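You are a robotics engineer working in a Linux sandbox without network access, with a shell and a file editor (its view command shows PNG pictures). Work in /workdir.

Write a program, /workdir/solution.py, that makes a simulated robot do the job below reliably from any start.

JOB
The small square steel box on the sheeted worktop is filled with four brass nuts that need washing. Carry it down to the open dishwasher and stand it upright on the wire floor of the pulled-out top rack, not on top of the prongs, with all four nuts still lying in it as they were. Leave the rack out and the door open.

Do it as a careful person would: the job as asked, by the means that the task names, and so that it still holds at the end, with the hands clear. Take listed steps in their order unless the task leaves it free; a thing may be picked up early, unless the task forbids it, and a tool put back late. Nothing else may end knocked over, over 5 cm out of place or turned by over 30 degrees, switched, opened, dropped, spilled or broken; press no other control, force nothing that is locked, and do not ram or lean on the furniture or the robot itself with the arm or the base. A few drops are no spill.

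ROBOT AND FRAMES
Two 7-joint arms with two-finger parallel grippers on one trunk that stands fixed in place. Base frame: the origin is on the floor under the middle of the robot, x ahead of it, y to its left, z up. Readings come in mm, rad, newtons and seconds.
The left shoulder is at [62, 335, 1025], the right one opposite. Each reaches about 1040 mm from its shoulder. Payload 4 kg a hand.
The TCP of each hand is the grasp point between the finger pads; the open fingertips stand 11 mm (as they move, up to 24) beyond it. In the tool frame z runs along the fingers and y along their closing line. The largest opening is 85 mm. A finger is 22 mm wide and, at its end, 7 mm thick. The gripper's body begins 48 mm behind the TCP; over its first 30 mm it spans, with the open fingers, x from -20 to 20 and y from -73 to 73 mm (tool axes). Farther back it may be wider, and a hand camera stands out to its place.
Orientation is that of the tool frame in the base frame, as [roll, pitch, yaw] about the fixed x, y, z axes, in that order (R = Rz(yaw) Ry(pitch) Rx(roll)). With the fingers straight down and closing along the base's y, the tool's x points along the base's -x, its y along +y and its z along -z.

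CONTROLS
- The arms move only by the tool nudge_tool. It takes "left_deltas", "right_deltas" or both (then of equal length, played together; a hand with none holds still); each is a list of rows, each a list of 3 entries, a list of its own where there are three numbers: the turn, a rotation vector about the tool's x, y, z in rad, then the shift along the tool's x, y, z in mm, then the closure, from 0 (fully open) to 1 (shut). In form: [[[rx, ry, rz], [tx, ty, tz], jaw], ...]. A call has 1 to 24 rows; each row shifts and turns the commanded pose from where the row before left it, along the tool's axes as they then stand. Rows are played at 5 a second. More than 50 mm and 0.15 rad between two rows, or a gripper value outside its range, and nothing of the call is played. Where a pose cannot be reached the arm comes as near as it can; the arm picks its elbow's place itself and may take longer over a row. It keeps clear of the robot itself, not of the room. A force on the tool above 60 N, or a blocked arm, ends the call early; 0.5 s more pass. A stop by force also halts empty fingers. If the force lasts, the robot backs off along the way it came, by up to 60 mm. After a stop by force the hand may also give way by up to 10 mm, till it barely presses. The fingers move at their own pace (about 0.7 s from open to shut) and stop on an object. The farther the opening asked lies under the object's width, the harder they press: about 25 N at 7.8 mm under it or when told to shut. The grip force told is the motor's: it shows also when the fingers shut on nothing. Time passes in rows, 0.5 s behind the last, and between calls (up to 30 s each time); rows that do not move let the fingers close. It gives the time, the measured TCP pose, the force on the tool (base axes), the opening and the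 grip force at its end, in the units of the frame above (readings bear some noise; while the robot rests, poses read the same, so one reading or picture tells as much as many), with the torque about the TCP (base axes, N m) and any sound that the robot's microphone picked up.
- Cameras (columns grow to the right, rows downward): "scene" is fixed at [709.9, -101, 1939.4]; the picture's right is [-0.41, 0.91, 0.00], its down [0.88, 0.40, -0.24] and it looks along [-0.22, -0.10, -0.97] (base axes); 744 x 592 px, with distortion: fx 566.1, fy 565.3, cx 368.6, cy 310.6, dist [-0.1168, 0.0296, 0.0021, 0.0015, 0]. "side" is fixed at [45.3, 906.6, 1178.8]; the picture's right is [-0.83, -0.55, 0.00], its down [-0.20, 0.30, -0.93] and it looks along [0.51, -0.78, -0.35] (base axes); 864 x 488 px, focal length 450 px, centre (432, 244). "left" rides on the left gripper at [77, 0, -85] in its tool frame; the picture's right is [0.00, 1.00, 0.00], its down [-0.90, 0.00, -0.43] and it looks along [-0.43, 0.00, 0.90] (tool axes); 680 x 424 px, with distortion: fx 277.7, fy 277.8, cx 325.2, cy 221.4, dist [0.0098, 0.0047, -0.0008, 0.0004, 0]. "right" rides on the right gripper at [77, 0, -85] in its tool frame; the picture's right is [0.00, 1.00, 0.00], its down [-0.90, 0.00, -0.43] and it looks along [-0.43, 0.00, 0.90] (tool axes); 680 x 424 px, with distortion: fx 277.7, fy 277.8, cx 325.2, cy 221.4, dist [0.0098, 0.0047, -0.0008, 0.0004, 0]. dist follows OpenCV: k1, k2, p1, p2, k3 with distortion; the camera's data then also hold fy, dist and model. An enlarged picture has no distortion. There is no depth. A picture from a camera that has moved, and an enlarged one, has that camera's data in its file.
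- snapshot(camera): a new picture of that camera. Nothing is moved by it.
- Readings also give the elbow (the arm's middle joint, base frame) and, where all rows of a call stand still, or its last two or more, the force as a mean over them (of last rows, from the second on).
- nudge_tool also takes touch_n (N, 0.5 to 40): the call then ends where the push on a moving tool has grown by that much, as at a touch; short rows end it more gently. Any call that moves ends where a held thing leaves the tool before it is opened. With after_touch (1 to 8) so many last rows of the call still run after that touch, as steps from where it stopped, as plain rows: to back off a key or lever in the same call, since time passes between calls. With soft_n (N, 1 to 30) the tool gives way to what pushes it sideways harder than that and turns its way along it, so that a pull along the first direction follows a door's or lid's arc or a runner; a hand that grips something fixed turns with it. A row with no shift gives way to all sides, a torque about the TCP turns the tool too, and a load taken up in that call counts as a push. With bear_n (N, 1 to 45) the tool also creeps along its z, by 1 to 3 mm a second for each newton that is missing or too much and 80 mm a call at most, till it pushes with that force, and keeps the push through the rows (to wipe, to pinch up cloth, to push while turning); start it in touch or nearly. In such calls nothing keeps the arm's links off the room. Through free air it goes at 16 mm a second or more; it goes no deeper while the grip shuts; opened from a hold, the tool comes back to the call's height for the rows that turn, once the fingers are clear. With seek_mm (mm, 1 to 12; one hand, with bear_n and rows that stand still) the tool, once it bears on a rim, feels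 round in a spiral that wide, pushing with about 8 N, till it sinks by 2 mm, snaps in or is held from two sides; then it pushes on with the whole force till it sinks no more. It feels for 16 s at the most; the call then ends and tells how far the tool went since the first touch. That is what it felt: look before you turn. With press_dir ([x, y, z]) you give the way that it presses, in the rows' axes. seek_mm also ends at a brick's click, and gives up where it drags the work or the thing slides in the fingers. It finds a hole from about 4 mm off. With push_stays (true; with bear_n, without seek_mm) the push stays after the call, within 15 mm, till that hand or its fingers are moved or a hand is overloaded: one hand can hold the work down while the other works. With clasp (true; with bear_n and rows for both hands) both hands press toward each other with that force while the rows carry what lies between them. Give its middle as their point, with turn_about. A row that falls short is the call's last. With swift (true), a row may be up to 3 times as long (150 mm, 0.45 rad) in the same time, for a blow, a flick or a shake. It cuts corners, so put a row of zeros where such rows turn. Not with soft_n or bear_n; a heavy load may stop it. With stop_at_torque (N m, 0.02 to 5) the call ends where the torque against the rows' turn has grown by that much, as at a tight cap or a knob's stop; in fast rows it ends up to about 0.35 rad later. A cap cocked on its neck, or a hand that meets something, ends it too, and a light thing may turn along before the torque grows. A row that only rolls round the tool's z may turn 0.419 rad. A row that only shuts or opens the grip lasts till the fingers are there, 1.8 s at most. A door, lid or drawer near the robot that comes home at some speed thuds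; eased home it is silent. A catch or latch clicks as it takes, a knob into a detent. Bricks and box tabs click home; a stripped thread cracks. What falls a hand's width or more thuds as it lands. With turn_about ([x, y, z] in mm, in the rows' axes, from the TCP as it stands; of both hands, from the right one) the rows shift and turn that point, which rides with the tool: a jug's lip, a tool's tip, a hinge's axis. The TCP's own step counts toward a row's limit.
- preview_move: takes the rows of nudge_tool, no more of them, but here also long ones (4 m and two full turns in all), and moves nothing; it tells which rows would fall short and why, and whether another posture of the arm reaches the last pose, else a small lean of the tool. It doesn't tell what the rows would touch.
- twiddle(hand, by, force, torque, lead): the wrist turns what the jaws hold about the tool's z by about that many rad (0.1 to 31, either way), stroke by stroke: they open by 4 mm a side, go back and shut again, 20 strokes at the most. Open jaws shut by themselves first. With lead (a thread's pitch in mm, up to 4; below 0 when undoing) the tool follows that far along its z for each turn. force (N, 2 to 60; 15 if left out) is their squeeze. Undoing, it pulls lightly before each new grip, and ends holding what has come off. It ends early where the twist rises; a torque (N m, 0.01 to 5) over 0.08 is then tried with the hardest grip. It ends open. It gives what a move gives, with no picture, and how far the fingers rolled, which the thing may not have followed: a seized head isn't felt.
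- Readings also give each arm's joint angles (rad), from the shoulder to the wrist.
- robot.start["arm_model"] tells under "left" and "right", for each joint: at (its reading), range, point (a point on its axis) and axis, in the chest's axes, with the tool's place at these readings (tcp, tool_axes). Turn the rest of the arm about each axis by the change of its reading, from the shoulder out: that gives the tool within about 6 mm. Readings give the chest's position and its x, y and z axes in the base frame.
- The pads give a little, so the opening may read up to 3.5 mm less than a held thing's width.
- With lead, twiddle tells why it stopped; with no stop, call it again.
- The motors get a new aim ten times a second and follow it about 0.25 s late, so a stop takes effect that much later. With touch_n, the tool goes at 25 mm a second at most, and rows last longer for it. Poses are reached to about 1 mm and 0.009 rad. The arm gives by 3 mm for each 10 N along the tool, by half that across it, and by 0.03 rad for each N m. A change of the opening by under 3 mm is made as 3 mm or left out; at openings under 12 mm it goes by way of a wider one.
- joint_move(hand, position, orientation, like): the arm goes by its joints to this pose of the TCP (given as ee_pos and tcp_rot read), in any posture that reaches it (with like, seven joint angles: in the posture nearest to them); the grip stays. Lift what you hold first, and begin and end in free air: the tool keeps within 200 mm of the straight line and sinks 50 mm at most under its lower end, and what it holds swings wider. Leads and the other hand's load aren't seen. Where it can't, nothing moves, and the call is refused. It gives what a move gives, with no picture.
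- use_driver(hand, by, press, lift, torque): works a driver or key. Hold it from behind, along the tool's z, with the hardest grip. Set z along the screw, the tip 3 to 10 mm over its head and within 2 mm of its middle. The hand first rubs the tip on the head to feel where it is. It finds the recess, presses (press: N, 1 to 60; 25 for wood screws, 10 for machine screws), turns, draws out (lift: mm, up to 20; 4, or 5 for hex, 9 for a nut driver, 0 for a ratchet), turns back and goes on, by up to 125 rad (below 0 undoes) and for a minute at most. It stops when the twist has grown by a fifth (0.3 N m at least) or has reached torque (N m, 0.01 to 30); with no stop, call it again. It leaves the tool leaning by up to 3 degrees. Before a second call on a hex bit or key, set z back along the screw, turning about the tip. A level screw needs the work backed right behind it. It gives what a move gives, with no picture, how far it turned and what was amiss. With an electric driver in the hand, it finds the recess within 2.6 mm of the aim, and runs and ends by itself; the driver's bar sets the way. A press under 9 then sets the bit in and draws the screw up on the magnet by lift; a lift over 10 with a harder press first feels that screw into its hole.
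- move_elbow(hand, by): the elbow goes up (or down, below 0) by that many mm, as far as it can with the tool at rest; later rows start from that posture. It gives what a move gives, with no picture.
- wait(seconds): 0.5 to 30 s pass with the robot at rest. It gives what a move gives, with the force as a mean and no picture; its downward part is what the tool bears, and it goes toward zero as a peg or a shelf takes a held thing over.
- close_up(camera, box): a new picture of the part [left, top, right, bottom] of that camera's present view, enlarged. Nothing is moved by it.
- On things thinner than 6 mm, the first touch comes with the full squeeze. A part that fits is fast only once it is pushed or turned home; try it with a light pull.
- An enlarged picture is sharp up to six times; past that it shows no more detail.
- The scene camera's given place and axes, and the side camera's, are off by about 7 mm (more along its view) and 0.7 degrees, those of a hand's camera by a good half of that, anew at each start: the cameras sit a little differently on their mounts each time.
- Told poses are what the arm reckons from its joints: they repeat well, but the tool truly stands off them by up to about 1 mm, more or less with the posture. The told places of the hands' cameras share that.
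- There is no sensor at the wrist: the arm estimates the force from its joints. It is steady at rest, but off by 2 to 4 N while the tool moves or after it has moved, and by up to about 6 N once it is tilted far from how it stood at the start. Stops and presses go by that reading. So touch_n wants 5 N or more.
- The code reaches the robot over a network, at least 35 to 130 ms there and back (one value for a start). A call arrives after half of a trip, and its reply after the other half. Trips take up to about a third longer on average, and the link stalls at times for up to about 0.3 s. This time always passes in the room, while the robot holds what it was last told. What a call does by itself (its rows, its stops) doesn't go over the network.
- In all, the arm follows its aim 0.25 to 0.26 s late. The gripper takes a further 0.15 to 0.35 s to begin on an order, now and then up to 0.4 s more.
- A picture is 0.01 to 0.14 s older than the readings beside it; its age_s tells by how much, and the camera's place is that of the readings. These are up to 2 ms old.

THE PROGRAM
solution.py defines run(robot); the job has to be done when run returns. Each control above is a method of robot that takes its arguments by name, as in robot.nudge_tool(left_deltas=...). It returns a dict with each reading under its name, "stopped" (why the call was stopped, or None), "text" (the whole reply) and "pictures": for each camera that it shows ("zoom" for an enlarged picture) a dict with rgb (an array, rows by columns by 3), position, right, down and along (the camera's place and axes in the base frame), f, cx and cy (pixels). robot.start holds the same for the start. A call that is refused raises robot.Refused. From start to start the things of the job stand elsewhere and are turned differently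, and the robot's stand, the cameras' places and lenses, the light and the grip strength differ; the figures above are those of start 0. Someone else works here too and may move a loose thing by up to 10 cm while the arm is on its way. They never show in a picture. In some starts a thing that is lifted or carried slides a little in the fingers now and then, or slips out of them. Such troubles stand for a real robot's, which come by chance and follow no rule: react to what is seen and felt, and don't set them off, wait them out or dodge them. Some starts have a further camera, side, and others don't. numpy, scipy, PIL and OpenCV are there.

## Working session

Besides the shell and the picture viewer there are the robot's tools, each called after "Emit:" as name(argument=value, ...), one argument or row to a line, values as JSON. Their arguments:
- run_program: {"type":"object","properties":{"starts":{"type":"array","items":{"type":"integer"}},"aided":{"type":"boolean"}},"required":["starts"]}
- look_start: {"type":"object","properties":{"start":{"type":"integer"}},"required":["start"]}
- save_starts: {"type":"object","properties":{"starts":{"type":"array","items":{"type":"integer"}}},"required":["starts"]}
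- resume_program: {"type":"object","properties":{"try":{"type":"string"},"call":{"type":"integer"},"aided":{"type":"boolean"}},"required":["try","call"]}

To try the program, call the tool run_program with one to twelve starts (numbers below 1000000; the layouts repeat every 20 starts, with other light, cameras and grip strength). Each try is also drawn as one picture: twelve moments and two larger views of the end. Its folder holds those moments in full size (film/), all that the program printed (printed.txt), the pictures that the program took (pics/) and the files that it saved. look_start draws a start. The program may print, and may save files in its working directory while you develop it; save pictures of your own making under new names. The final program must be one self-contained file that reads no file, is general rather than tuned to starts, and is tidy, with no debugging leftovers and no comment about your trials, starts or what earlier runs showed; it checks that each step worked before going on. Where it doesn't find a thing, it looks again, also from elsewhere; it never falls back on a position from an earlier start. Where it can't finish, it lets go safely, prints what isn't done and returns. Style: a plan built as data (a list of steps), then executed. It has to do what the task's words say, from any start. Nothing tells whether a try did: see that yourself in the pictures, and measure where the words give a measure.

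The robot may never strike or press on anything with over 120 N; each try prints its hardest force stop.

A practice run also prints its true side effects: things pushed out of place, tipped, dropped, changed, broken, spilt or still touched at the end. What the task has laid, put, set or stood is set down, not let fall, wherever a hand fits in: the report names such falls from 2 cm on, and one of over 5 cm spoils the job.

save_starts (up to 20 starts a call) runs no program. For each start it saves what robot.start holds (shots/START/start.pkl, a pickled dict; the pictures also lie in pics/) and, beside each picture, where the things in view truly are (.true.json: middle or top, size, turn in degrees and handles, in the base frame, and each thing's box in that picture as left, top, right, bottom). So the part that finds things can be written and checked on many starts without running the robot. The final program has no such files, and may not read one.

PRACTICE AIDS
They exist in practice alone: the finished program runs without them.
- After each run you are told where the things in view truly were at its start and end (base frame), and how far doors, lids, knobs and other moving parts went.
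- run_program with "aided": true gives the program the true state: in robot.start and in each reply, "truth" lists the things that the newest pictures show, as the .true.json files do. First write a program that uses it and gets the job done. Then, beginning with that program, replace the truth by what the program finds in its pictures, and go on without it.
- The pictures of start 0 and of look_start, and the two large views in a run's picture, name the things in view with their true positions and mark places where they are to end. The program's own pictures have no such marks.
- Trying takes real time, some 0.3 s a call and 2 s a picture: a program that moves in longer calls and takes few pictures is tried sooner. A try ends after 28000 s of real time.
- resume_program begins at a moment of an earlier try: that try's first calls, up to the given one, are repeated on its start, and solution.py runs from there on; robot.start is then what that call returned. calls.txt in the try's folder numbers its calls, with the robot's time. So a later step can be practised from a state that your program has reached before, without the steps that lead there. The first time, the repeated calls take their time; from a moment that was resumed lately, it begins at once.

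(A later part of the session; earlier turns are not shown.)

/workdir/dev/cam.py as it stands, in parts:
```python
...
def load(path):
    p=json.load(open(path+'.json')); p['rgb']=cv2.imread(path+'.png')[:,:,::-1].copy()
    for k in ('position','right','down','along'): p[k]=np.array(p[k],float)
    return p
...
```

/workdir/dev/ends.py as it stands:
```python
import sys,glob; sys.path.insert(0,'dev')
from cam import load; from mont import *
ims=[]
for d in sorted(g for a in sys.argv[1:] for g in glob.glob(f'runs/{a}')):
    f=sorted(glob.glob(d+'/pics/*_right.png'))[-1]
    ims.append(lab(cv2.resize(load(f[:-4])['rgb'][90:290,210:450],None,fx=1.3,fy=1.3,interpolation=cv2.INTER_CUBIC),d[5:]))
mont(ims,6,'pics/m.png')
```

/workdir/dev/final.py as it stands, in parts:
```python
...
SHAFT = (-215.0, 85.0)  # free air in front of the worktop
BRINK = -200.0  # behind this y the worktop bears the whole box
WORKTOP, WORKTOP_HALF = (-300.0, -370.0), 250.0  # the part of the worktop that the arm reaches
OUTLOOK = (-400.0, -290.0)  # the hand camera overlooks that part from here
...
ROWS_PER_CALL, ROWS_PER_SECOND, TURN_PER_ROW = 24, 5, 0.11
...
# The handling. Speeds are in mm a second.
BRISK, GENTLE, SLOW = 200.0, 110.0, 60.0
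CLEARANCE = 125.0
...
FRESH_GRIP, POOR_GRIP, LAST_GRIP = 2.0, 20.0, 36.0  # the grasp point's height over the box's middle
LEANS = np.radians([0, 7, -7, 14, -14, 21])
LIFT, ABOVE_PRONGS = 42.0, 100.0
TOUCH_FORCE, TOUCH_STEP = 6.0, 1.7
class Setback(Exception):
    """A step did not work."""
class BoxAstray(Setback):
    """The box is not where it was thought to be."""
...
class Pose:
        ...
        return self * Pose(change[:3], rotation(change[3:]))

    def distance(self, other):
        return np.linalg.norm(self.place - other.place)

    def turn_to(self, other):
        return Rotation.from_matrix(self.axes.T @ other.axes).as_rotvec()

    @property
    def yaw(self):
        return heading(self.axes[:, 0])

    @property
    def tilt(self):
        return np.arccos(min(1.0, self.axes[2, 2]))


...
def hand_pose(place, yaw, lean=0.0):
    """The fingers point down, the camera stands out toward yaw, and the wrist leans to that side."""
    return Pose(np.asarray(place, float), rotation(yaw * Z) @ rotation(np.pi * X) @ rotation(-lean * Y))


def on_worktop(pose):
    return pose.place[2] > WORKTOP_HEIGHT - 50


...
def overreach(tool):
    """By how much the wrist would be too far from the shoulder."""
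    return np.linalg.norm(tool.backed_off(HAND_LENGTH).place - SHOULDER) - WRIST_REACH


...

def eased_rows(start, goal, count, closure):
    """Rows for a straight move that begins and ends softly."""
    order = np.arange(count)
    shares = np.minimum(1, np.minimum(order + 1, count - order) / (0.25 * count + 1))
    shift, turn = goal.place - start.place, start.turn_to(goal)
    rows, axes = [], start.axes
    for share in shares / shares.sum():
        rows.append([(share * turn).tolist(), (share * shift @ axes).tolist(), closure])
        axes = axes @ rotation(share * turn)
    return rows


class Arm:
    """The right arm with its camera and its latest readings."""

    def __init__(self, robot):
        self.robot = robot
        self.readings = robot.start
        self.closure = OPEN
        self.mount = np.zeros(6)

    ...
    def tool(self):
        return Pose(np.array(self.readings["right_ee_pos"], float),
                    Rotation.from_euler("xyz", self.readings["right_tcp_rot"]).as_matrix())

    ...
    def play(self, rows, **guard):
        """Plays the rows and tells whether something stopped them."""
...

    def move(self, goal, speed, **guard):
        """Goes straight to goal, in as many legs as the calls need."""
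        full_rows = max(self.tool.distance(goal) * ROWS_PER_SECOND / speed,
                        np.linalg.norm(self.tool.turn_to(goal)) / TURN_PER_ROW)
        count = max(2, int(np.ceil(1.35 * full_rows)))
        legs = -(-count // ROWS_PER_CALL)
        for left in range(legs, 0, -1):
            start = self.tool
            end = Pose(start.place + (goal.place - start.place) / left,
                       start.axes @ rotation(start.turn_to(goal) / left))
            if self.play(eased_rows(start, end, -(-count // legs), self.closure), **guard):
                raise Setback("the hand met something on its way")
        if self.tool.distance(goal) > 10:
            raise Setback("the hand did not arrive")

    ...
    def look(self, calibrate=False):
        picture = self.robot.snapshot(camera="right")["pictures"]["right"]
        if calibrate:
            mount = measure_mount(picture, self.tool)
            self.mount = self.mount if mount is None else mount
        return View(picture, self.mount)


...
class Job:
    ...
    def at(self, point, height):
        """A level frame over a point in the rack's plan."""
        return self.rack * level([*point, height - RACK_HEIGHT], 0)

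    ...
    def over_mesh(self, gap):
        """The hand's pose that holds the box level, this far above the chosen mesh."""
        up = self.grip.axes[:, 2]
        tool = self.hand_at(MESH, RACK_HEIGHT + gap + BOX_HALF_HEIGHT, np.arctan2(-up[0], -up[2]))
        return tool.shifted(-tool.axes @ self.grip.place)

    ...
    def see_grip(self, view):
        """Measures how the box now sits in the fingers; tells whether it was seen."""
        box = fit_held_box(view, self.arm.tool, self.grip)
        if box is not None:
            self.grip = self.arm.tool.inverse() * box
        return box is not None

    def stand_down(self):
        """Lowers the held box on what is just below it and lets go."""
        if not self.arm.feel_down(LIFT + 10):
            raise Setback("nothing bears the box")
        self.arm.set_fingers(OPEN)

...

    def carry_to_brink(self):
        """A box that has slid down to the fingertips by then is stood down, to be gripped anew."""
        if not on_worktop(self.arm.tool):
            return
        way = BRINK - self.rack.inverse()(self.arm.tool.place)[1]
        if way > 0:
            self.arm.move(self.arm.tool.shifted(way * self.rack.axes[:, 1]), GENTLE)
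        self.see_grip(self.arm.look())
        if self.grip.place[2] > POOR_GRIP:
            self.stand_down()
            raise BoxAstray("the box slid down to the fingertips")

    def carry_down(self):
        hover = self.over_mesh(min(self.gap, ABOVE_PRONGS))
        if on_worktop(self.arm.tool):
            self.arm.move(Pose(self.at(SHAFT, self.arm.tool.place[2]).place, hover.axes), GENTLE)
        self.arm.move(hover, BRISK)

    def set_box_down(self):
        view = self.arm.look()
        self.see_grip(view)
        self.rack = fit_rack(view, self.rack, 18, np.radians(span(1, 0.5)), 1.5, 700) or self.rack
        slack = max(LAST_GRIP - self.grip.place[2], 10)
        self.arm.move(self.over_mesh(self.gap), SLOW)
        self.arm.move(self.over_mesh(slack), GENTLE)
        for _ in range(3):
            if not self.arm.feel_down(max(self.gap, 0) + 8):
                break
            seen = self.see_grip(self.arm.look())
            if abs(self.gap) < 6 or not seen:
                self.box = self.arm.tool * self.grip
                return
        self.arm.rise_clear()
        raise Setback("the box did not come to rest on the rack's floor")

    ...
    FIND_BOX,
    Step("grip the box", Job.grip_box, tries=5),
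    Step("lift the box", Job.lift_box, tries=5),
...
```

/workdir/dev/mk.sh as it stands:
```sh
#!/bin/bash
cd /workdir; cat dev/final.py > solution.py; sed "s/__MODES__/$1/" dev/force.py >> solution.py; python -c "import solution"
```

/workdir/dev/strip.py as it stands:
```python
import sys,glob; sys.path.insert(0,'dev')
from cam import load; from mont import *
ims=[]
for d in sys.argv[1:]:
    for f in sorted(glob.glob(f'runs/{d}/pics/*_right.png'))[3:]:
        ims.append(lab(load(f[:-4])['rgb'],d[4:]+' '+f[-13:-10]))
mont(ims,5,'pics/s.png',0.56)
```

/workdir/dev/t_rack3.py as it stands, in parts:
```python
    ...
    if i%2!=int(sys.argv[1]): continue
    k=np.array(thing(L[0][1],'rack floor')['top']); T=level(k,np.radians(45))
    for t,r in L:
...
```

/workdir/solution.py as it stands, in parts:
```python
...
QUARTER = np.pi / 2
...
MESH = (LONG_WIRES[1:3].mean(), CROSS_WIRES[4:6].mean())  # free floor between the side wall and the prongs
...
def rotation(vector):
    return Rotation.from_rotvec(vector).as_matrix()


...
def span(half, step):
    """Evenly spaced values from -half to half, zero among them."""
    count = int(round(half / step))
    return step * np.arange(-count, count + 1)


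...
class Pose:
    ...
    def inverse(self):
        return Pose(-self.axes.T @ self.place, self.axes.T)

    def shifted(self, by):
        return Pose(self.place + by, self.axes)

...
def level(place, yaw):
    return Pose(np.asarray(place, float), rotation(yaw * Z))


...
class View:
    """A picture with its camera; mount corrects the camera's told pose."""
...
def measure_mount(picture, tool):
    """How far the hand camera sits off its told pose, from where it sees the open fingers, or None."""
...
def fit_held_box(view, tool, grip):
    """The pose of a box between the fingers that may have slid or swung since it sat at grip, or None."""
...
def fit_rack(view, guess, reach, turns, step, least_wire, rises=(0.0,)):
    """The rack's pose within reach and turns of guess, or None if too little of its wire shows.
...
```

```bash
cd /workdir && sed -n 19,33p runs/014_start52/calls.txt; cat dev/cam.py | head -40; cat > dev/t_65.py <<'E'
import sys,glob,json; sys.path.insert(0,'dev'); sys.path.insert(0,'.')
import numpy as np
from cam import load
import solution as S
from solution import *
Rc=np.array([[0,1,0],[-0.9017,0,-0.4324],[-0.4324,0,0.9017]]).T
def tool_of(p):
    cam=np.array([p['right'],p['down'],p['along']]).T
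    R=cam@Rc.T
    u,_,vt=np.linalg.svd(R); R=u@vt
    return Pose(np.array(p['position'])-R@[77,0,-85],R)
for d in sys.argv[1:]:
    fs=sorted(glob.glob(f'runs/{d}/pics/*_right.png'))
    p=load(fs[4][:-4]); m=measure_mount(p,tool_of(p))
    if m is None: m=np.zeros(6)
    out=[]
    g0=Pose(np.array([0,0,2.]),rotation(np.pi*X)@rotation(QUARTER*Z))
    for f in fs[5:9]:
        p=load(f[:-4]); t=tool_of(p)
        b=fit_held_box(View(p,m),t,g0)
        if b is None: out.append(None); continue
        g=t.inverse()*b; out.append((round(t.place[2]),round(float(g.place[2]),1),round(float(np.degrees(b.tilt)),1)))
    print(d,out)
E
python dev/t_65.py $(cd runs; ls -d 014_* 015_*)
```

```text
19 54.0 s nudge_tool
20 55.6 s nudge_tool
21 57.9 s nudge_tool
22 58.0 s snapshot
23 63.6 s nudge_tool
24 66.8 s nudge_tool
25 66.9 s snapshot
26 68.9 s nudge_tool
27 70.5 s nudge_tool
28 75.9 s nudge_tool
29 76.0 s snapshot
30 78.2 s nudge_tool
31 81.2 s nudge_tool
32 81.3 s snapshot
33 85.3 s nudge_tool
import numpy as np, cv2, json
def load(path):
    p=json.load(open(path+'.json')); p['rgb']=cv2.imread(path+'.png')[:,:,::-1].copy()
    for k in ('position','right','down','along'): p[k]=np.array(p[k],float)
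    return p
def project(p,X):
    d=np.asarray(X,float)-p['position']
    z=d@p['along']; x=d@p['right']/z; y=d@p['down']/z
    k=p.get('dist')
    if k is not None:
        r2=x*x+y*y; g=1+k[0]*r2+k[1]*r2**2+k[4]*r2**3
        x,y=x*g+2*k[2]*x*y+k[3]*(r2+2*x*x), y*g+k[2]*(r2+2*y*y)+2*k[3]*x*y
    return np.stack([p['f']*x+p['cx'],p.get('fy',p['f'])*y+p['cy']],-1)
def rect(p,c,a,b,ra,rb,s):
    A,B=np.meshgrid(np.arange(ra[0],ra[1],s),np.arange(rb[0],rb[1],s))
    X=c+A[...,None]*a+B[...,None]*b
    m=project(p,X).astype(np.float32)
    return cv2.remap(p['rgb'],m[...,0],m[...,1],cv2.INTER_CUBIC)
014_start51 [(931, 2.4, 0.4), (972, 3.2, 0.5), (604, 10.2, 2.4), (512, 10.2, 0.2)]
014_start52 [(930, 1.7, 1.7), (973, 2.2, 1.1), (604, 2.8, 1.0), (504, 2.7, 0.4)]
014_start53 [(932, 3.9, 1.3), (976, 4.6, 0.3), (605, 4.8, 0.4), (506, 4.8, 0.4)]
014_start54 [(932, 3.1, 1.0), (973, 3.6, 0.8), (605, 4.1, 0.4), (506, 4.1, 0.6)]
014_start55 [(931, 1.8, 0.5), (972, 7.9, 1.0), (609, 14.2, 1.4), (522, 19.2, 0.8)]
014_start56 [(931, 2.4, 0.6), (972, 3.1, 0.6), (603, 3.1, 0.7), (505, 3.3, 0.2)]
014_start57 [(932, 3.0, 0.8), (976, 3.7, 1.7), (604, 3.8, 1.9), (505, 3.8, 0.6)]
014_start58 [(931, 2.2, 1.1), (973, 3.0, 1.1), (604, 10.2, 3.1), (517, 14.1, 1.1)]
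014_start59 [(930, 1.7, 1.0), (972, 2.5, 2.5), (604, 3.0, 0.7), (504, 2.9, 0.9)]
014_start60 [(930, 1.7, 0.8), (971, 2.3, 1.2), (604, 2.5, 1.2), (504, 2.5, 0.4)]
014_start61 [(931, 2.1, 0.5), (972, 2.7, 2.0), (603, 3.2, 1.2), (505, 3.3, 0.8)]
014_start62 [(931, 2.2, 0.7), (973, 1.8, 0.6), (604, 2.1, 0.5), (504, 2.1, 0.8)]
015_start1071 [(931, 3.0, 0.7), (974, 10.3, 1.2), (611, 10.5, 0.4), (512, 10.5, 0.4)]
015_start2092 [(930, 1.8, 0.6), (973, 2.4, 0.2), (603, 2.6, 0.8), (504, 2.6, 0.6)]
015_start3113 [(930, 1.2, 0.6), (973, 1.9, 0.8), (603, 10.7, 2.5), (518, 16.3, 0.8)]
015_start4134 [(932, 2.7, 0.8), (974, 3.3, 1.3), (604, 3.4, 1.8), (505, 2.9, 0.4)]
015_start63 [(931, 2.2, 0.5), None, None, None]
015_start64 [(932, 2.1, 0.8), (974, 2.6, 0.2), (604, 3.0, 0.6), (506, 3.1, 0.7)]
015_start65 [(929, 1.1, 0.8), (972, 4.5, 0.8), None, None]
015_start66 [(930, 1.0, 0.8), (970, 1.5, 1.0), (602, 1.9, 0.1), (503, 1.9, 0.5)]
015_start67 [(931, 2.0, 0.6), (973, 2.4, 0.1), (604, 2.8, 0.6), (505, 2.8, 0.6)]
015_start68 [(930, 2.1, 0.4), (973, 2.8, 0.4), (603, 14.9, 2.6), (516, 14.9, 0.4)]
015_start69 [(930, 1.2, 0.4), None, None, None]
015_start70 [(931, 1.9, 0.3), (974, 2.3, 0.7), (602, 2.4, 0.3), (504, 2.5, 0.8)]
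```

View /workdir/runs/015_start65/film/06_61s.png

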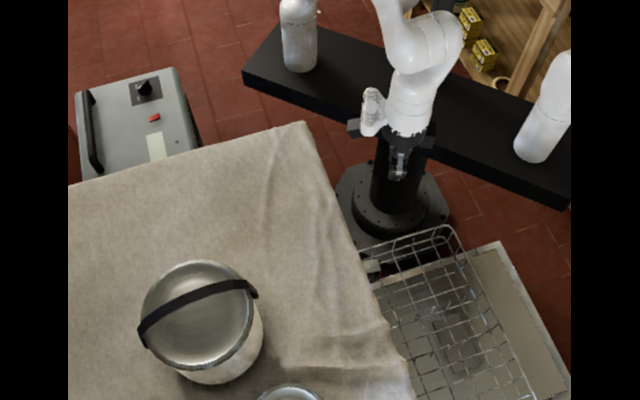

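```bash
cd /workdir && ls shots | tr '\n' ' '; cat > dev/t_surv.py <<'E'
import sys,glob,json,re; sys.path.insert(0,'dev'); sys.path.insert(0,'.')
import numpy as np
from cam import load
from solution import *
Rc=np.array([[0,1,0],[-0.9017,0,-0.4324],[-0.4324,0,0.9017]]).T
def tool_of(p):
    cam=np.array([p['right'],p['down'],p['along']]).T
    R=cam@Rc.T
    u,_,vt=np.linalg.svd(R); R=u@vt
    return Pose(np.array(p['position'])-R@[77,0,-85],R)
def truth(n):
    for f in glob.glob(f'shots/{n%20}/pics/*.true.json'):
        d=json.load(open(f)); d=d if isinstance(d,list) else d.get('things',d)
        for t in d:
            if 'rack floor' in t['name']: return level(t.get('top',t.get('centre')),np.radians(45))
for d in sys.argv[1:]:
    n=int(re.search(r'start(\d+)',d).group(1)); T=truth(n)
    fs=sorted(glob.glob(f'runs/{d}/pics/*_right.png'))
    if len(fs)!=10: continue
    P=[load(f[:-4]) for f in fs]
    def err(r):
        return None if r is None else tuple(np.round(T.inverse()(r([*MESH,0]))[:2]-MESH,1).tolist())
    a=fit_rack(View(P[1]),T.shifted(np.array([7,-9,0])),200,np.radians(span(3,1)),2.0,1800,span(12,6))
    m=measure_mount(P[2],tool_of(P[2])); ok=m is not None
    m=np.zeros(6) if m is None else m
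    b=fit_rack(View(P[2],m),a,70,np.radians(span(1,.5)),2.0,1800,span(12,4))
    m2=measure_mount(P[4],tool_of(P[4])); m=m if m2 is None else m2
    c=fit_rack(View(P[7],m),b,18,np.radians(span(1,.5)),1.5,700)
    e=[fit_rack(View(P[8],m),b,18,np.radians([0]),1.5,w) for w in (200,400,700)]
    print(d,'above',err(a),'near',err(b),ok,'hover',err(c),'down',[err(x) for x in e],flush=True)
E
python dev/t_surv.py $(cd runs; ls -d 014_* 015_*)
```

```text
0 1 10 11 12 13 14 15 16 17 18 19 2 3 4 5 6 7 8 9 014_start51 above (-5.4, 4.7) near (-0.2, -0.7) True hover (-0.2, 0.8) down [(-0.2, -0.7), (-0.2, -0.7), None]
014_start52 above (-1.4, 2.7) near (-0.2, -2.7) True hover (-0.9, -1.3) down [(-0.2, -2.7), (-0.2, -2.7), None]
014_start53 above (6.6, -5.3) near (0.6, -3.3) True hover (-0.9, -4.8) down [(-0.9, -9.3), None, None]
014_start54 above (4.6, -3.3) near (2.6, -5.3) False hover (-1.9, -0.8) down [(-0.4, -2.3), (-0.4, -2.3), None]
014_start55 above (4.6, 2.7) near (-1.4, 0.7) True hover (0.1, 0.7) down [(0.1, -0.8), (0.1, -0.8), None]
014_start56 above (-1.4, 9.5) near (0.9, -1.3) True hover (-0.6, 0.2) down [(-0.6, -1.3), None, None]
014_start57 above (-1.4, -3.3) near (-2.3, -4.7) False hover (0.7, -1.7) down [(-0.8, -3.2), (-0.8, -3.2), None]
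014_start58 above (-3.4, 0.7) near (3.4, 0.0) True hover (-0.4, -1.4) down [(0.4, -2.9), (0.4, -2.9), None]
014_start59 above (4.6, -15.3) near (0.6, -5.3) True hover (-0.9, -3.8) down [(-0.9, -3.8), None, None]
014_start60 above (0.6, -1.3) near (0.6, 0.7) False hover (-0.9, -2.3) down [(-0.9, -3.8), (-0.9, -3.8), None]
014_start61 above (4.6, 0.7) near (0.6, -1.3) True hover (0.6, -1.3) down [(0.6, -5.8), (0.6, -5.8), None]
014_start62 above (0.6, -1.3) near (0.6, -3.3) True hover (-0.0, -0.4) down [(0.6, -3.3), (0.6, -3.3), None]
015_start1071 above (8.6, -1.3) near (0.6, -1.3) True hover (-0.3, -2.7) down [(0.6, -4.3), (0.6, -4.3), None]
015_start2092 above (6.6, -3.3) near (1.5, -1.9) True hover (-0.0, -1.8) down [(-0.1, -3.3), (-0.1, -3.3), None]
015_start3113 above (-1.4, -1.3) near (-1.4, -1.3) True hover (-1.4, -1.3) down [(0.1, -4.3), (0.1, -4.3), None]
015_start4134 above (0.6, -7.3) near (0.6, -1.3) True hover (0.6, -1.3) down [(0.6, -1.3), (0.6, -1.3), None]
015_start64 above (8.6, -5.3) near (7.7, -4.7) False hover (1.7, -0.3) down [(1.7, -0.3), (1.7, -0.3), None]
015_start66 above (-3.4, -1.3) near (0.6, -1.3) True hover (0.6, -1.3) down [(0.6, -1.3), None, None]
015_start67 above (2.6, -3.3) near (2.6, -3.3) True hover (1.1, -1.8) down [(-0.4, -3.3), (-0.4, -3.3), None]
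015_start68 above (0.6, 0.7) near (0.6, -3.3) True hover (-1.1, -7.6) down [(-0.9, -0.3), (-0.9, -0.3), None]
015_start70 above (-3.4, -1.3) near (0.6, -1.3) True hover (0.6, -1.3) down [(0.6, -1.3), (0.6, -1.3), None]
```

```bash
cd /workdir && cp dev/final.py dev/final_v1.py && python - <<'E'
s = open('dev/final.py').read()
def sub(old, new):
    global s
    assert s.count(old) == 1, old
    s = s.replace(old, new)
def between(a, b, new):
    global s
    i = s.index(a); j = s.index(b, i)
    s = s[:i] + new + s[j:]

sub("BRINK = -200.0  # behind this y the worktop bears the whole box\n",
    "BRINK = (-300.0, -200.0)  # near the worktop's edge, where it still bears the whole box\n")
sub("BRISK, GENTLE, SLOW = 200.0, 110.0, 60.0", "BRISK, GENTLE, SLOW = 220.0, 110.0, 60.0")
sub('''    @property
    def yaw(self):''', '''    def toward(self, other, share):
        return Pose(self.place + share * (other.place - self.place), self.axes @ rotation(share * self.turn_to(other)))

    @property
    def yaw(self):''')
between("def eased_rows(", "class Arm:", '''class Route:
    """A smooth curve from the first pose to the last, drawn toward those between."""

    def __init__(self, poses, speed):
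        self.poses = poses
        self.shares = np.linspace(0, 1, 25)
        stops = [self.pose_at(share) for share in self.shares]
        steps = [max(here.distance(there) * ROWS_PER_SECOND / speed, np.linalg.norm(here.turn_to(there)) / TURN_PER_ROW)
                 for here, there in zip(stops, stops[1:])]
        self.rows_so_far = np.cumsum([0, *steps])

    def pose_at(self, share):
        poses = self.poses
        while len(poses) > 1:
            poses = [here.toward(there, share) for here, there in zip(poses, poses[1:])]
        return poses[0]

    def legs(self):
        """The poses to pass, one a row, in as many legs as the calls need; each begins and ends softly."""
        total = max(2, int(np.ceil(1.35 * self.rows_so_far[-1])))
        legs = -(-total // ROWS_PER_CALL)
        count = -(-total // legs)
        order = np.arange(count)
        pace = np.minimum(np.minimum(order + 1, count - order), 0.25 * count + 1)
        for leg in range(legs):
            done = self.rows_so_far[-1] * (leg + pace.cumsum() / pace.sum()) / legs
            yield [self.pose_at(share) for share in np.interp(done, self.rows_so_far, self.shares)]


''')
between("    def move(self, goal, speed, **guard):", "        if self.tool.distance(goal) > 10:", '''    def move(self, goal, speed, corner=None, **guard):
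        """Goes to goal, straight or in a curve just inside a corner."""
        bend = [] if corner is None else [corner, corner]
        for stops in Route([self.tool, *bend, goal], speed).legs():
            rows = [[here.turn_to(there).tolist(), here.inverse()(there.place).tolist(), self.closure]
                    for here, there in zip([self.tool, *stops], stops)]
            if self.play(rows, **guard):
                raise Setback("the hand met something on its way")
''')
between("    def carry_to_brink(self):", "        for _ in range(3):\n            if not self.arm.feel_down", '''    def carry_to_brink(self):
        """Carries the box low over the worktop and turns it the way it is to stand in the rack.

        A box that has slid down to the fingertips by then is stood down, to be gripped anew.
        """
        if not on_worktop(self.arm.tool):
            return
        self.arm.move(Pose(self.at(BRINK, self.arm.tool.place[2]).place, self.over_mesh(0).axes), GENTLE)
        self.see_grip(self.arm.look())
        if self.grip.place[2] > POOR_GRIP:
            self.stand_down()
            raise BoxAstray("the box slid down to the fingertips")

    def carry_down(self):
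        """Goes out and down in one sweep, to where a box at the very fingertips would just clear the floor."""
        above = self.over_mesh(self.gap)
        if not on_worktop(self.arm.tool):
            self.arm.move(above, SLOW)
        self.arm.move(self.over_mesh(max(LAST_GRIP - self.grip.place[2], LEAST_GAP)), BRISK, corner=above)

    def set_box_down(self):
        view = self.arm.look()
        self.see_grip(view)
        self.rack = fit_rack(view, self.rack, 12, np.radians(span(1, 0.5)), 1.5, 450) or self.rack
        self.arm.move(self.over_mesh(max(self.gap, LEAST_GAP)), SLOW)
''')
sub("LIFT, ABOVE_PRONGS = 42.0, 100.0", "LIFT, ABOVE_PRONGS, LEAST_GAP = 42.0, 100.0, 10.0")
open('dev/final.py', 'w').write(s)
E
awk 'length > 120 {print FILENAME": "FNR": "length}' dev/final.py; cp dev/final.py solution.py; python - <<'E'
from solution import *
import time
rack=level([662,236,485],np.radians(45))
B=hand_pose(rack([-300,-200,973-485]),np.radians(-45)); C=hand_pose(rack([*MESH,973-485]),np.radians(-45)); H=hand_pose(rack([*MESH,53]),np.radians(-45))
t=time.time(); legs=list(Route([B,C,C,H],BRISK).legs()); print(time.time()-t,[len(l) for l in legs])
prev=B
for p in legs[0]:
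    print(np.round(rack.inverse()(p.place)+[0,0,485]), round(p.distance(prev),1), round(overreach(p))); prev=p
for d in (0,0.01,3,30,66,120,300,700,1200):
    L=list(Route([B,B.shifted(d*X)],BRISK).legs()); P=[B]+sum(L,[])
    print(d,[len(l) for l in L],round(max(a.distance(b) for a,b in zip(P,P[1:])),1),round(P[-1].distance(B),2))
for a in (0.1,0.3,0.8,1.57,3):
    L=list(Route([B,B*level([0,0,0],a)],BRISK).legs()); P=[B]+sum(L,[])
    print(a,[len(l) for l in L],round(max(np.linalg.norm(a.turn_to(b)) for a,b in zip(P,P[1:])),3))
print(max(max(a.distance(b) for a,b in zip(P,P[1:])) for P in ([B]+sum(Route([B,B.shifted(d*X)],BRISK).legs(),[]) for d in range(5,1000,7))))
E
```

```text
0.012612104415893555 [22]
[-297. -194.  973.] 6.7 -89
[-292. -182.  973.] 13.1 -88
[-284. -165.  973.] 18.9 -86
[-273. -141.  973.] 26.1 -83
[-259. -112.  972.] 32.2 -78
[-243.  -77.  971.] 38.5 -71
[-225.  -39.  968.] 42.0 -60
[-208.   -2.  961.] 41.8 -50
[-192.   33.  946.] 41.7 -40
[-179.   62.  918.] 41.5 -35
[-171.   79.  881.] 41.6 -36
[-166.   88.  841.] 41.9 -40
[-164.   93.  799.] 41.7 -43
[-163.   96.  757.] 42.2 -46
[-162.   97.  715.] 41.6 -46
[-162.   98.  674.] 41.8 -45
[-161.   98.  635.] 38.8 -41
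[-161.   99.  603.] 31.9 -36
[-161.   99.  577.] 25.8 -31
[-161.   99.  558.] 19.2 -27
[-161.   99.  545.] 13.2 -24
[-161.   99.  538.] 6.7 -23
0 [2] 0.0 0.0
0.01 [2] 0.0 0.01
3 [2] 1.5 3.0
30 [2] 15.0 30.0
66 [3] 30.8 66.0
120 [4] 40.0 120.0
300 [10] 40.4 300.0
700 [22] 42.5 700.0
1200 [19, 19] 42.2 1200.0
0.1 [2] 0.05
0.3 [4] 0.1
0.8 [10] 0.108
1.57 [20] 0.105
3 [19, 19] 0.106
44.799999999999955
```

Emit:
run_program(
  starts=[65,63,69,46,48,64,54,59],
)

```text
start 65: the program ran to its end; ended at 77 s after 31 calls; force stops 0; side effects: none; picture: runs/016_start65/film.png
truly, at the start (base frame, mm): steel back box middle [594.0, -212.0, 929.0], turned -45.0 degrees; top dishwasher rack floor top [591.0, 236.0, 485.0], turned -135.0 degrees; brass cap nut middle [574.0, -212.0, 923.0], turned -45.0 degrees; brass cap nut middle [594.0, -192.0, 923.0], turned -45.0 degrees; brass cap nut middle [594.0, -232.0, 923.0], turned -45.0 degrees; brass cap nut middle [614.0, -212.0, 923.0], turned -45.0 degrees; paint tin handle middle [838.0, -81.0, 1081.0], turned to -0.0 degrees (shut -100.0, open 100.0); paint tin middle [838.0, -81.0, 984.0], turned -37.0 degrees
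truly, at the end (base frame, mm): steel back box middle [407.0, 194.0, 502.0], turned 45.0 degrees; top dishwasher rack floor top [591.0, 236.0, 485.0], turned -135.0 degrees
truly, parts that move: paint tin handle turns from -100 (shut) to 100 (open) degrees: -0 at the start, -0 to -0 on the way, -0 at the end; top dishwasher rack slides from 0 (shut) to 410 (open) mm: 410 at the start, 410 to 410 on the way, 410 at the end; dehumidifier power switch turns from -12 (shut) to 12 (open) degrees: -12 at the start, -12 to -12 on the way, -12 at the end; dishwasher door turns from 0 (shut) to 88 (open) degrees: 88 at the start, 88 to 88 on the way, 88 at the end
Done: the box stands on the rack's floor with all its nuts lying in it.

start 63: the program ran to its end; ended at 137 s after 77 calls; force stops 0; side effects: none; picture: runs/016_start63/film.png
truly, at the start (base frame, mm): steel back box middle [665.0, -212.0, 929.0], turned -45.0 degrees; top dishwasher rack floor top [626.0, 272.0, 485.0], turned -135.0 degrees; dehumidifier fan dial middle [410.0, -580.0, 811.0], turned to 0.0 degrees (shut 0.0, open 90.0); dehumidifier power switch middle [474.0, -502.0, 803.0], turned to -12.0 degrees (shut -12.0, open 12.0)
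truly, at the end (base frame, mm): steel back box middle [443.0, 226.0, 502.0], turned 45.0 degrees; top dishwasher rack floor top [626.0, 272.0, 485.0], turned -135.0 degrees
truly, parts that move: dehumidifier fan dial turns from 0 (shut) to 90 (open) degrees: 0 at the start, 0 to 0 on the way, 0 at the end; dehumidifier power switch turns from -12 (shut) to 12 (open) degrees: -12 at the start, -12 to -12 on the way, -12 at the end; top dishwasher rack slides from 0 (shut) to 410 (open) mm: 410 at the start, 410 to 410 on the way, 410 at the end; paint tin handle turns from -100 (shut) to 100 (open) degrees: -0 at the start, -0 to -0 on the way, -0 at the end; dishwasher door turns from 0 (shut) to 88 (open) degrees: 88 at the start, 88 to 88 on the way, 88 at the end
Setback in the step to lift the box: the box slipped out of the fingers.
Setback in the step to lift the box: the box slipped out of the fingers.
Setback in the step to carry the box toward the worktop's edge: the box slipped out of the fingers.
Setback in the step to carry the box toward the worktop's edge: the box slipped out of the fingers.
Done: the box stands on the rack's floor with all its nuts lying in it.

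start 69: the program ran to its end; ended at 68 s after 31 calls; force stops 0; side effects: none; picture: runs/016_start69/film.png
truly, at the start (base frame, mm): steel back box middle [658.0, -206.0, 929.0], turned -45.0 degrees; top dishwasher rack floor top [626.0, 272.0, 485.0], turned -135.0 degrees; dehumidifier fan dial middle [410.0, -580.0, 811.0], turned to 0.0 degrees (shut 0.0, open 90.0); dehumidifier power switch middle [474.0, -502.0, 803.0], turned to -12.0 degrees (shut -12.0, open 12.0)
truly, at the end (base frame, mm): steel back box middle [442.0, 226.0, 502.0], turned 45.0 degrees; top dishwasher rack floor top [626.0, 272.0, 485.0], turned -135.0 degrees
truly, parts that move: dehumidifier fan dial turns from 0 (shut) to 90 (open) degrees: 0 at the start, 0 to 0 on the way, 0 at the end; dehumidifier power switch turns from -12 (shut) to 12 (open) degrees: -12 at the start, -12 to -12 on the way, -12 at the end; top dishwasher rack slides from 0 (shut) to 410 (open) mm: 410 at the start, 410 to 410 on the way, 410 at the end; paint tin handle turns from -100 (shut) to 100 (open) degrees: -0 at the start, -0 to -0 on the way, -0 at the end; dishwasher door turns from 0 (shut) to 88 (open) degrees: 88 at the start, 88 to 88 on the way, 88 at the end
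Done: the box stands on the rack's floor with all its nuts lying in it.

start 46: the program ran to its end; ended at 77 s after 31 calls; force stops 0; side effects: none; picture: runs/016_start46/film.png
truly, at the start (base frame, mm): steel back box middle [595.0, -284.0, 929.0], turned -45.0 degrees; top dishwasher rack floor top [591.0, 166.0, 485.0], turned -135.0 degrees; brass cap nut middle [576.0, -284.0, 923.0], turned -45.0 degrees; brass cap nut middle [595.0, -264.0, 923.0], turned -45.0 degrees; brass cap nut middle [596.0, -304.0, 923.0], turned -45.0 degrees; brass cap nut middle [615.0, -284.0, 923.0], turned -45.0 degrees; paint tin handle middle [839.0, -153.0, 1081.0], turned to -0.0 degrees (shut -100.0, open 100.0)
truly, at the end (base frame, mm): steel back box middle [407.0, 122.0, 502.0], turned 45.0 degrees; top dishwasher rack floor top [591.0, 166.0, 485.0], turned -135.0 degrees
truly, parts that move: paint tin handle turns from -100 (shut) to 100 (open) degrees: -0 at the start, -0 to -0 on the way, -0 at the end; top dishwasher rack slides from 0 (shut) to 410 (open) mm: 410 at the start, 410 to 410 on the way, 410 at the end; dehumidifier power switch turns from -12 (shut) to 12 (open) degrees: -12 at the start, -12 to -12 on the way, -12 at the end; dishwasher door turns from 0 (shut) to 88 (open) degrees: 88 at the start, 88 to 88 on the way, 88 at the end
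Done: the box stands on the rack's floor with all its nuts lying in it.

start 48: the program ran to its end; ended at 79 s after 31 calls; force stops 0; side effects: none; picture: runs/016_start48/film.png
truly, at the start (base frame, mm): steel back box middle [573.0, -262.0, 929.0], turned -45.0 degrees; top dishwasher rack floor top [556.0, 201.0, 485.0], turned -135.0 degrees; brass cap nut middle [554.0, -262.0, 923.0], turned -45.0 degrees; brass cap nut middle [573.0, -243.0, 923.0], turned -45.0 degrees; brass cap nut middle [573.0, -282.0, 923.0], turned -45.0 degrees; brass cap nut middle [593.0, -262.0, 923.0], turned -45.0 degrees
truly, at the end (base frame, mm): steel back box middle [372.0, 157.0, 502.0], turned 44.0 degrees; top dishwasher rack floor top [556.0, 201.0, 485.0], turned -135.0 degrees
truly, parts that move: top dishwasher rack slides from 0 (shut) to 410 (open) mm: 410 at the start, 410 to 410 on the way, 410 at the end; paint tin handle turns from -100 (shut) to 100 (open) degrees: -0 at the start, -0 to -0 on the way, -0 at the end; dehumidifier power switch turns from -12 (shut) to 12 (open) degrees: -12 at the start, -12 to -12 on the way, -12 at the end; dishwasher door turns from 0 (shut) to 88 (open) degrees: 88 at the start, 88 to 88 on the way, 88 at the end
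Done: the box stands on the rack's floor with all its nuts lying in it.

start 64: the program ran to its end; ended at 68 s after 31 calls; force stops 0; side effects: none; picture: runs/016_start64/film.png
truly, at the start (base frame, mm): steel back box middle [619.0, -238.0, 929.0], turned -45.0 degrees; top dishwasher rack floor top [591.0, 236.0, 485.0], turned -135.0 degrees; dehumidifier fan dial middle [375.0, -615.0, 811.0], turned to 0.0 degrees (shut 0.0, open 90.0); dehumidifier power switch middle [439.0, -538.0, 803.0], turned to -12.0 degrees (shut -12.0, open 12.0)
truly, at the end (base frame, mm): steel back box middle [408.0, 194.0, 502.0], turned 45.0 degrees; top dishwasher rack floor top [591.0, 236.0, 485.0], turned -135.0 degrees
truly, parts that move: dehumidifier fan dial turns from 0 (shut) to 90 (open) degrees: 0 at the start, 0 to 0 on the way, 0 at the end; dehumidifier power switch turns from -12 (shut) to 12 (open) degrees: -12 at the start, -12 to -12 on the way, -12 at the end; top dishwasher rack slides from 0 (shut) to 410 (open) mm: 410 at the start, 410 to 410 on the way, 410 at the end; paint tin handle turns from -100 (shut) to 100 (open) degrees: -0 at the start, -0 to -0 on the way, -0 at the end; dishwasher door turns from 0 (shut) to 88 (open) degrees: 88 at the start, 88 to 88 on the way, 88 at the end
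Done: the box stands on the rack's floor with all its nuts lying in it.

start 54: the program ran to its end; ended at 81 s after 31 calls; force stops 0; side effects: none; picture: runs/016_start54/film.png
truly, at the start (base frame, mm): steel back box middle [588.0, -277.0, 929.0], turned -45.0 degrees; top dishwasher rack floor top [591.0, 165.0, 485.0], turned -135.0 degrees; brass cap nut middle [569.0, -277.0, 923.0], turned -45.0 degrees; brass cap nut middle [588.0, -257.0, 923.0], turned -45.0 degrees; brass cap nut middle [588.0, -297.0, 923.0], turned -45.0 degrees; brass cap nut middle [608.0, -277.0, 923.0], turned -45.0 degrees
truly, at the end (base frame, mm): steel back box middle [407.0, 121.0, 502.0], turned 45.0 degrees; top dishwasher rack floor top [591.0, 165.0, 485.0], turned -135.0 degrees
truly, parts that move: top dishwasher rack slides from 0 (shut) to 410 (open) mm: 410 at the start, 410 to 410 on the way, 410 at the end; paint tin handle turns from -100 (shut) to 100 (open) degrees: -0 at the start, -0 to -0 on the way, -0 at the end; dehumidifier power switch turns from -12 (shut) to 12 (open) degrees: -12 at the start, -12 to -12 on the way, -12 at the end; dishwasher door turns from 0 (shut) to 88 (open) degrees: 88 at the start, 88 to 88 on the way, 88 at the end
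Done: the box stands on the rack's floor with all its nuts lying in it.

start 59: the program ran to its end; ended at 68 s after 31 calls; force stops 0; side effects: none; picture: runs/016_start59/film.png
truly, at the start (base frame, mm): steel back box middle [683.0, -230.0, 929.0], turned -45.0 degrees; top dishwasher rack floor top [662.0, 236.0, 485.0], turned -135.0 degrees; dehumidifier fan dial middle [446.0, -615.0, 811.0], turned to 0.0 degrees (shut 0.0, open 90.0); dehumidifier power switch middle [510.0, -538.0, 803.0], turned to -12.0 degrees (shut -12.0, open 12.0)
truly, at the end (base frame, mm): steel back box middle [478.0, 190.0, 502.0], turned 45.0 degrees; top dishwasher rack floor top [662.0, 236.0, 485.0], turned -135.0 degrees
truly, parts that move: dehumidifier fan dial turns from 0 (shut) to 90 (open) degrees: 0 at the start, 0 to 0 on the way, 0 at the end; dehumidifier power switch turns from -12 (shut) to 12 (open) degrees: -12 at the start, -12 to -12 on the way, -12 at the end; top dishwasher rack slides from 0 (shut) to 410 (open) mm: 410 at the start, 410 to 410 on the way, 410 at the end; paint tin handle turns from -100 (shut) to 100 (open) degrees: -0 at the start, -0 to -0 on the way, -0 at the end; dishwasher door turns from 0 (shut) to 88 (open) degrees: 88 at the start, 88 to 88 on the way, 88 at the end
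Done: the box stands on the rack's floor with all its nuts lying in it.
```

```bash
cd /workdir && python dev/ends.py '016_*'; sed -n 17,31p runs/016_start59/calls.txt; python dev/strip.py 016_start63; sed -n 17,77p runs/016_start63/calls.txt | tr '\n' ';'
```

```text
17 36.9 s nudge_tool
18 37.0 s snapshot
19 39.9 s nudge_tool
20 41.5 s nudge_tool
21 46.0 s nudge_tool
22 46.1 s snapshot
23 51.8 s nudge_tool
24 51.9 s snapshot
25 53.8 s nudge_tool
26 58.9 s nudge_tool
27 58.9 s snapshot
28 61.2 s nudge_tool
29 64.2 s nudge_tool
30 64.3 s snapshot
31 68.1 s nudge_tool
17 37.2 s nudge_tool;18 37.3 s snapshot;19 40.2 s nudge_tool;20 42.0 s nudge_tool;21 44.2 s nudge_tool;22 44.3 s snapshot;23 45.3 s nudge_tool;24 45.4 s snapshot;25 46.9 s nudge_tool;26 47.0 s snapshot;27 48.5 s nudge_tool;28 51.4 s nudge_tool;29 51.5 s snapshot;30 54.1 s nudge_tool;31 55.7 s nudge_tool;32 57.9 s nudge_tool;33 58.0 s snapshot;34 59.0 s nudge_tool;35 59.1 s snapshot;36 60.5 s nudge_tool;37 60.6 s snapshot;38 62.2 s nudge_tool;39 65.0 s nudge_tool;40 65.1 s snapshot;41 67.9 s nudge_tool;42 69.5 s nudge_tool;43 73.0 s nudge_tool;44 75.0 s nudge_tool;45 75.1 s snapshot;46 78.5 s nudge_tool;47 78.5 s snapshot;48 82.1 s nudge_tool;49 82.2 s snapshot;50 83.8 s nudge_tool;51 86.7 s nudge_tool;52 86.7 s snapshot;53 89.5 s nudge_tool;54 91.1 s nudge_tool;55 91.7 s nudge_tool;56 93.7 s nudge_tool;57 93.7 s snapshot;58 96.8 s nudge_tool;59 96.8 s snapshot;60 100.1 s nudge_tool;61 100.2 s snapshot;62 102.0 s nudge_tool;63 105.0 s nudge_tool;64 105.1 s snapshot;65 108.1 s nudge_tool;66 109.7 s nudge_tool;67 112.1 s nudge_tool;68 112.2 s snapshot;69 119.1 s nudge_tool;70 119.3 s snapshot;71 121.6 s nudge_tool;72 126.5 s nudge_tool;73 126.5 s snapshot;74 129.2 s nudge_tool;75 132.9 s nudge_tool;76 133.0 s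 snapshot;77 137.3 s nudge_tool;
```

View /workdir/pics/m.png

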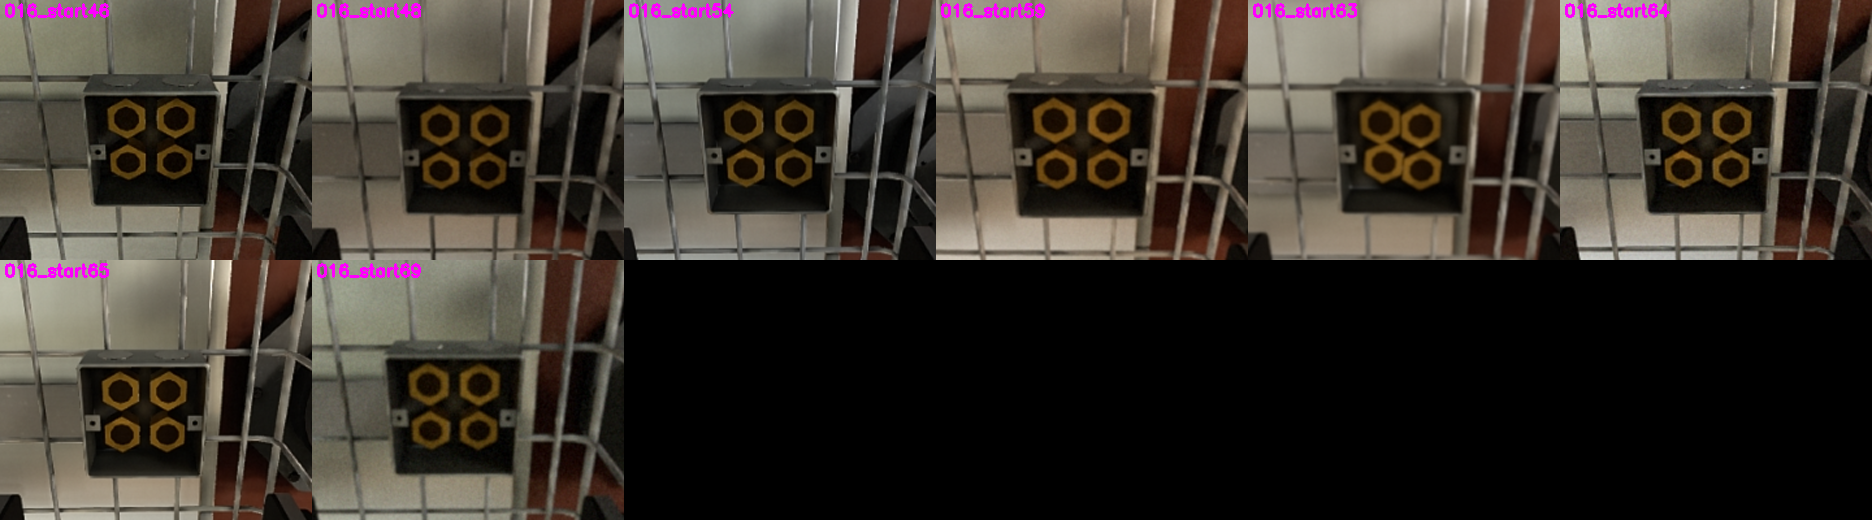

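View /workdir/pics/s.png

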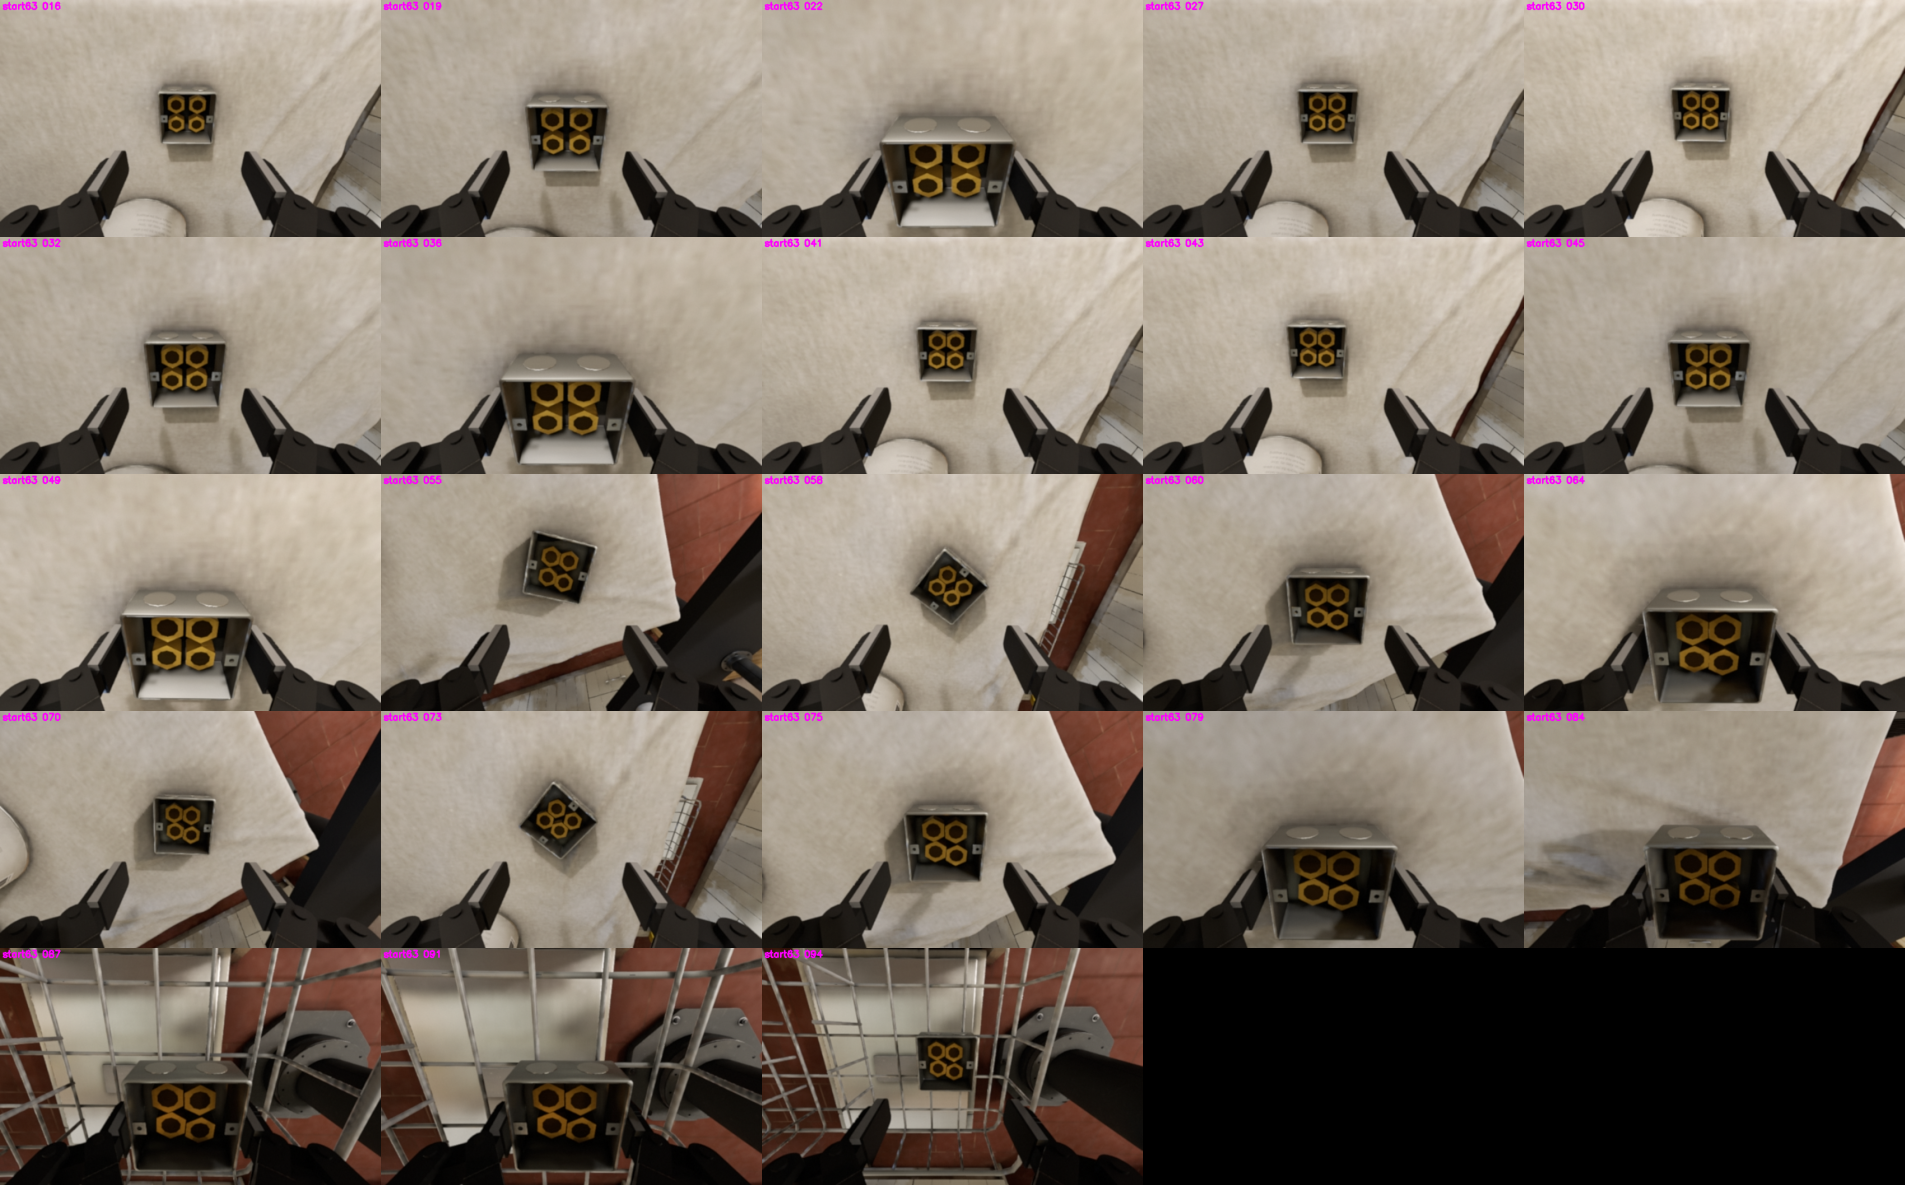

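```bash
cd /workdir && sed -i 's/tries=5)/tries=8)/' dev/final.py && grep -n "tries" dev/final.py | head -12 && bash dev/mk.sh "['regrip','poor','noscene','lean']"
```

```text
719:    tries: int = 2
727:    Step("grip the box", Job.grip_box, tries=8),
728:    Step("lift the box", Job.lift_box, tries=8),
729:    Step("carry the box toward the worktop's edge", Job.carry_to_brink, tries=8),
730:    Step("carry the box down to the rack", Job.carry_down, tries=8),
731:    Step("stand the box on the rack's floor", Job.set_box_down, tries=3),
733:    Step("check that the box stands level", Job.check_box, tries=3),
741:    tries_left = [step.tries for step in plan]
743:    while index < len(plan) and tries_left[index]:
749:            tries_left[index] -= 1
750:            if isinstance(trouble, BoxAstray) and tries_left[index] and FIND_BOX in plan:
```

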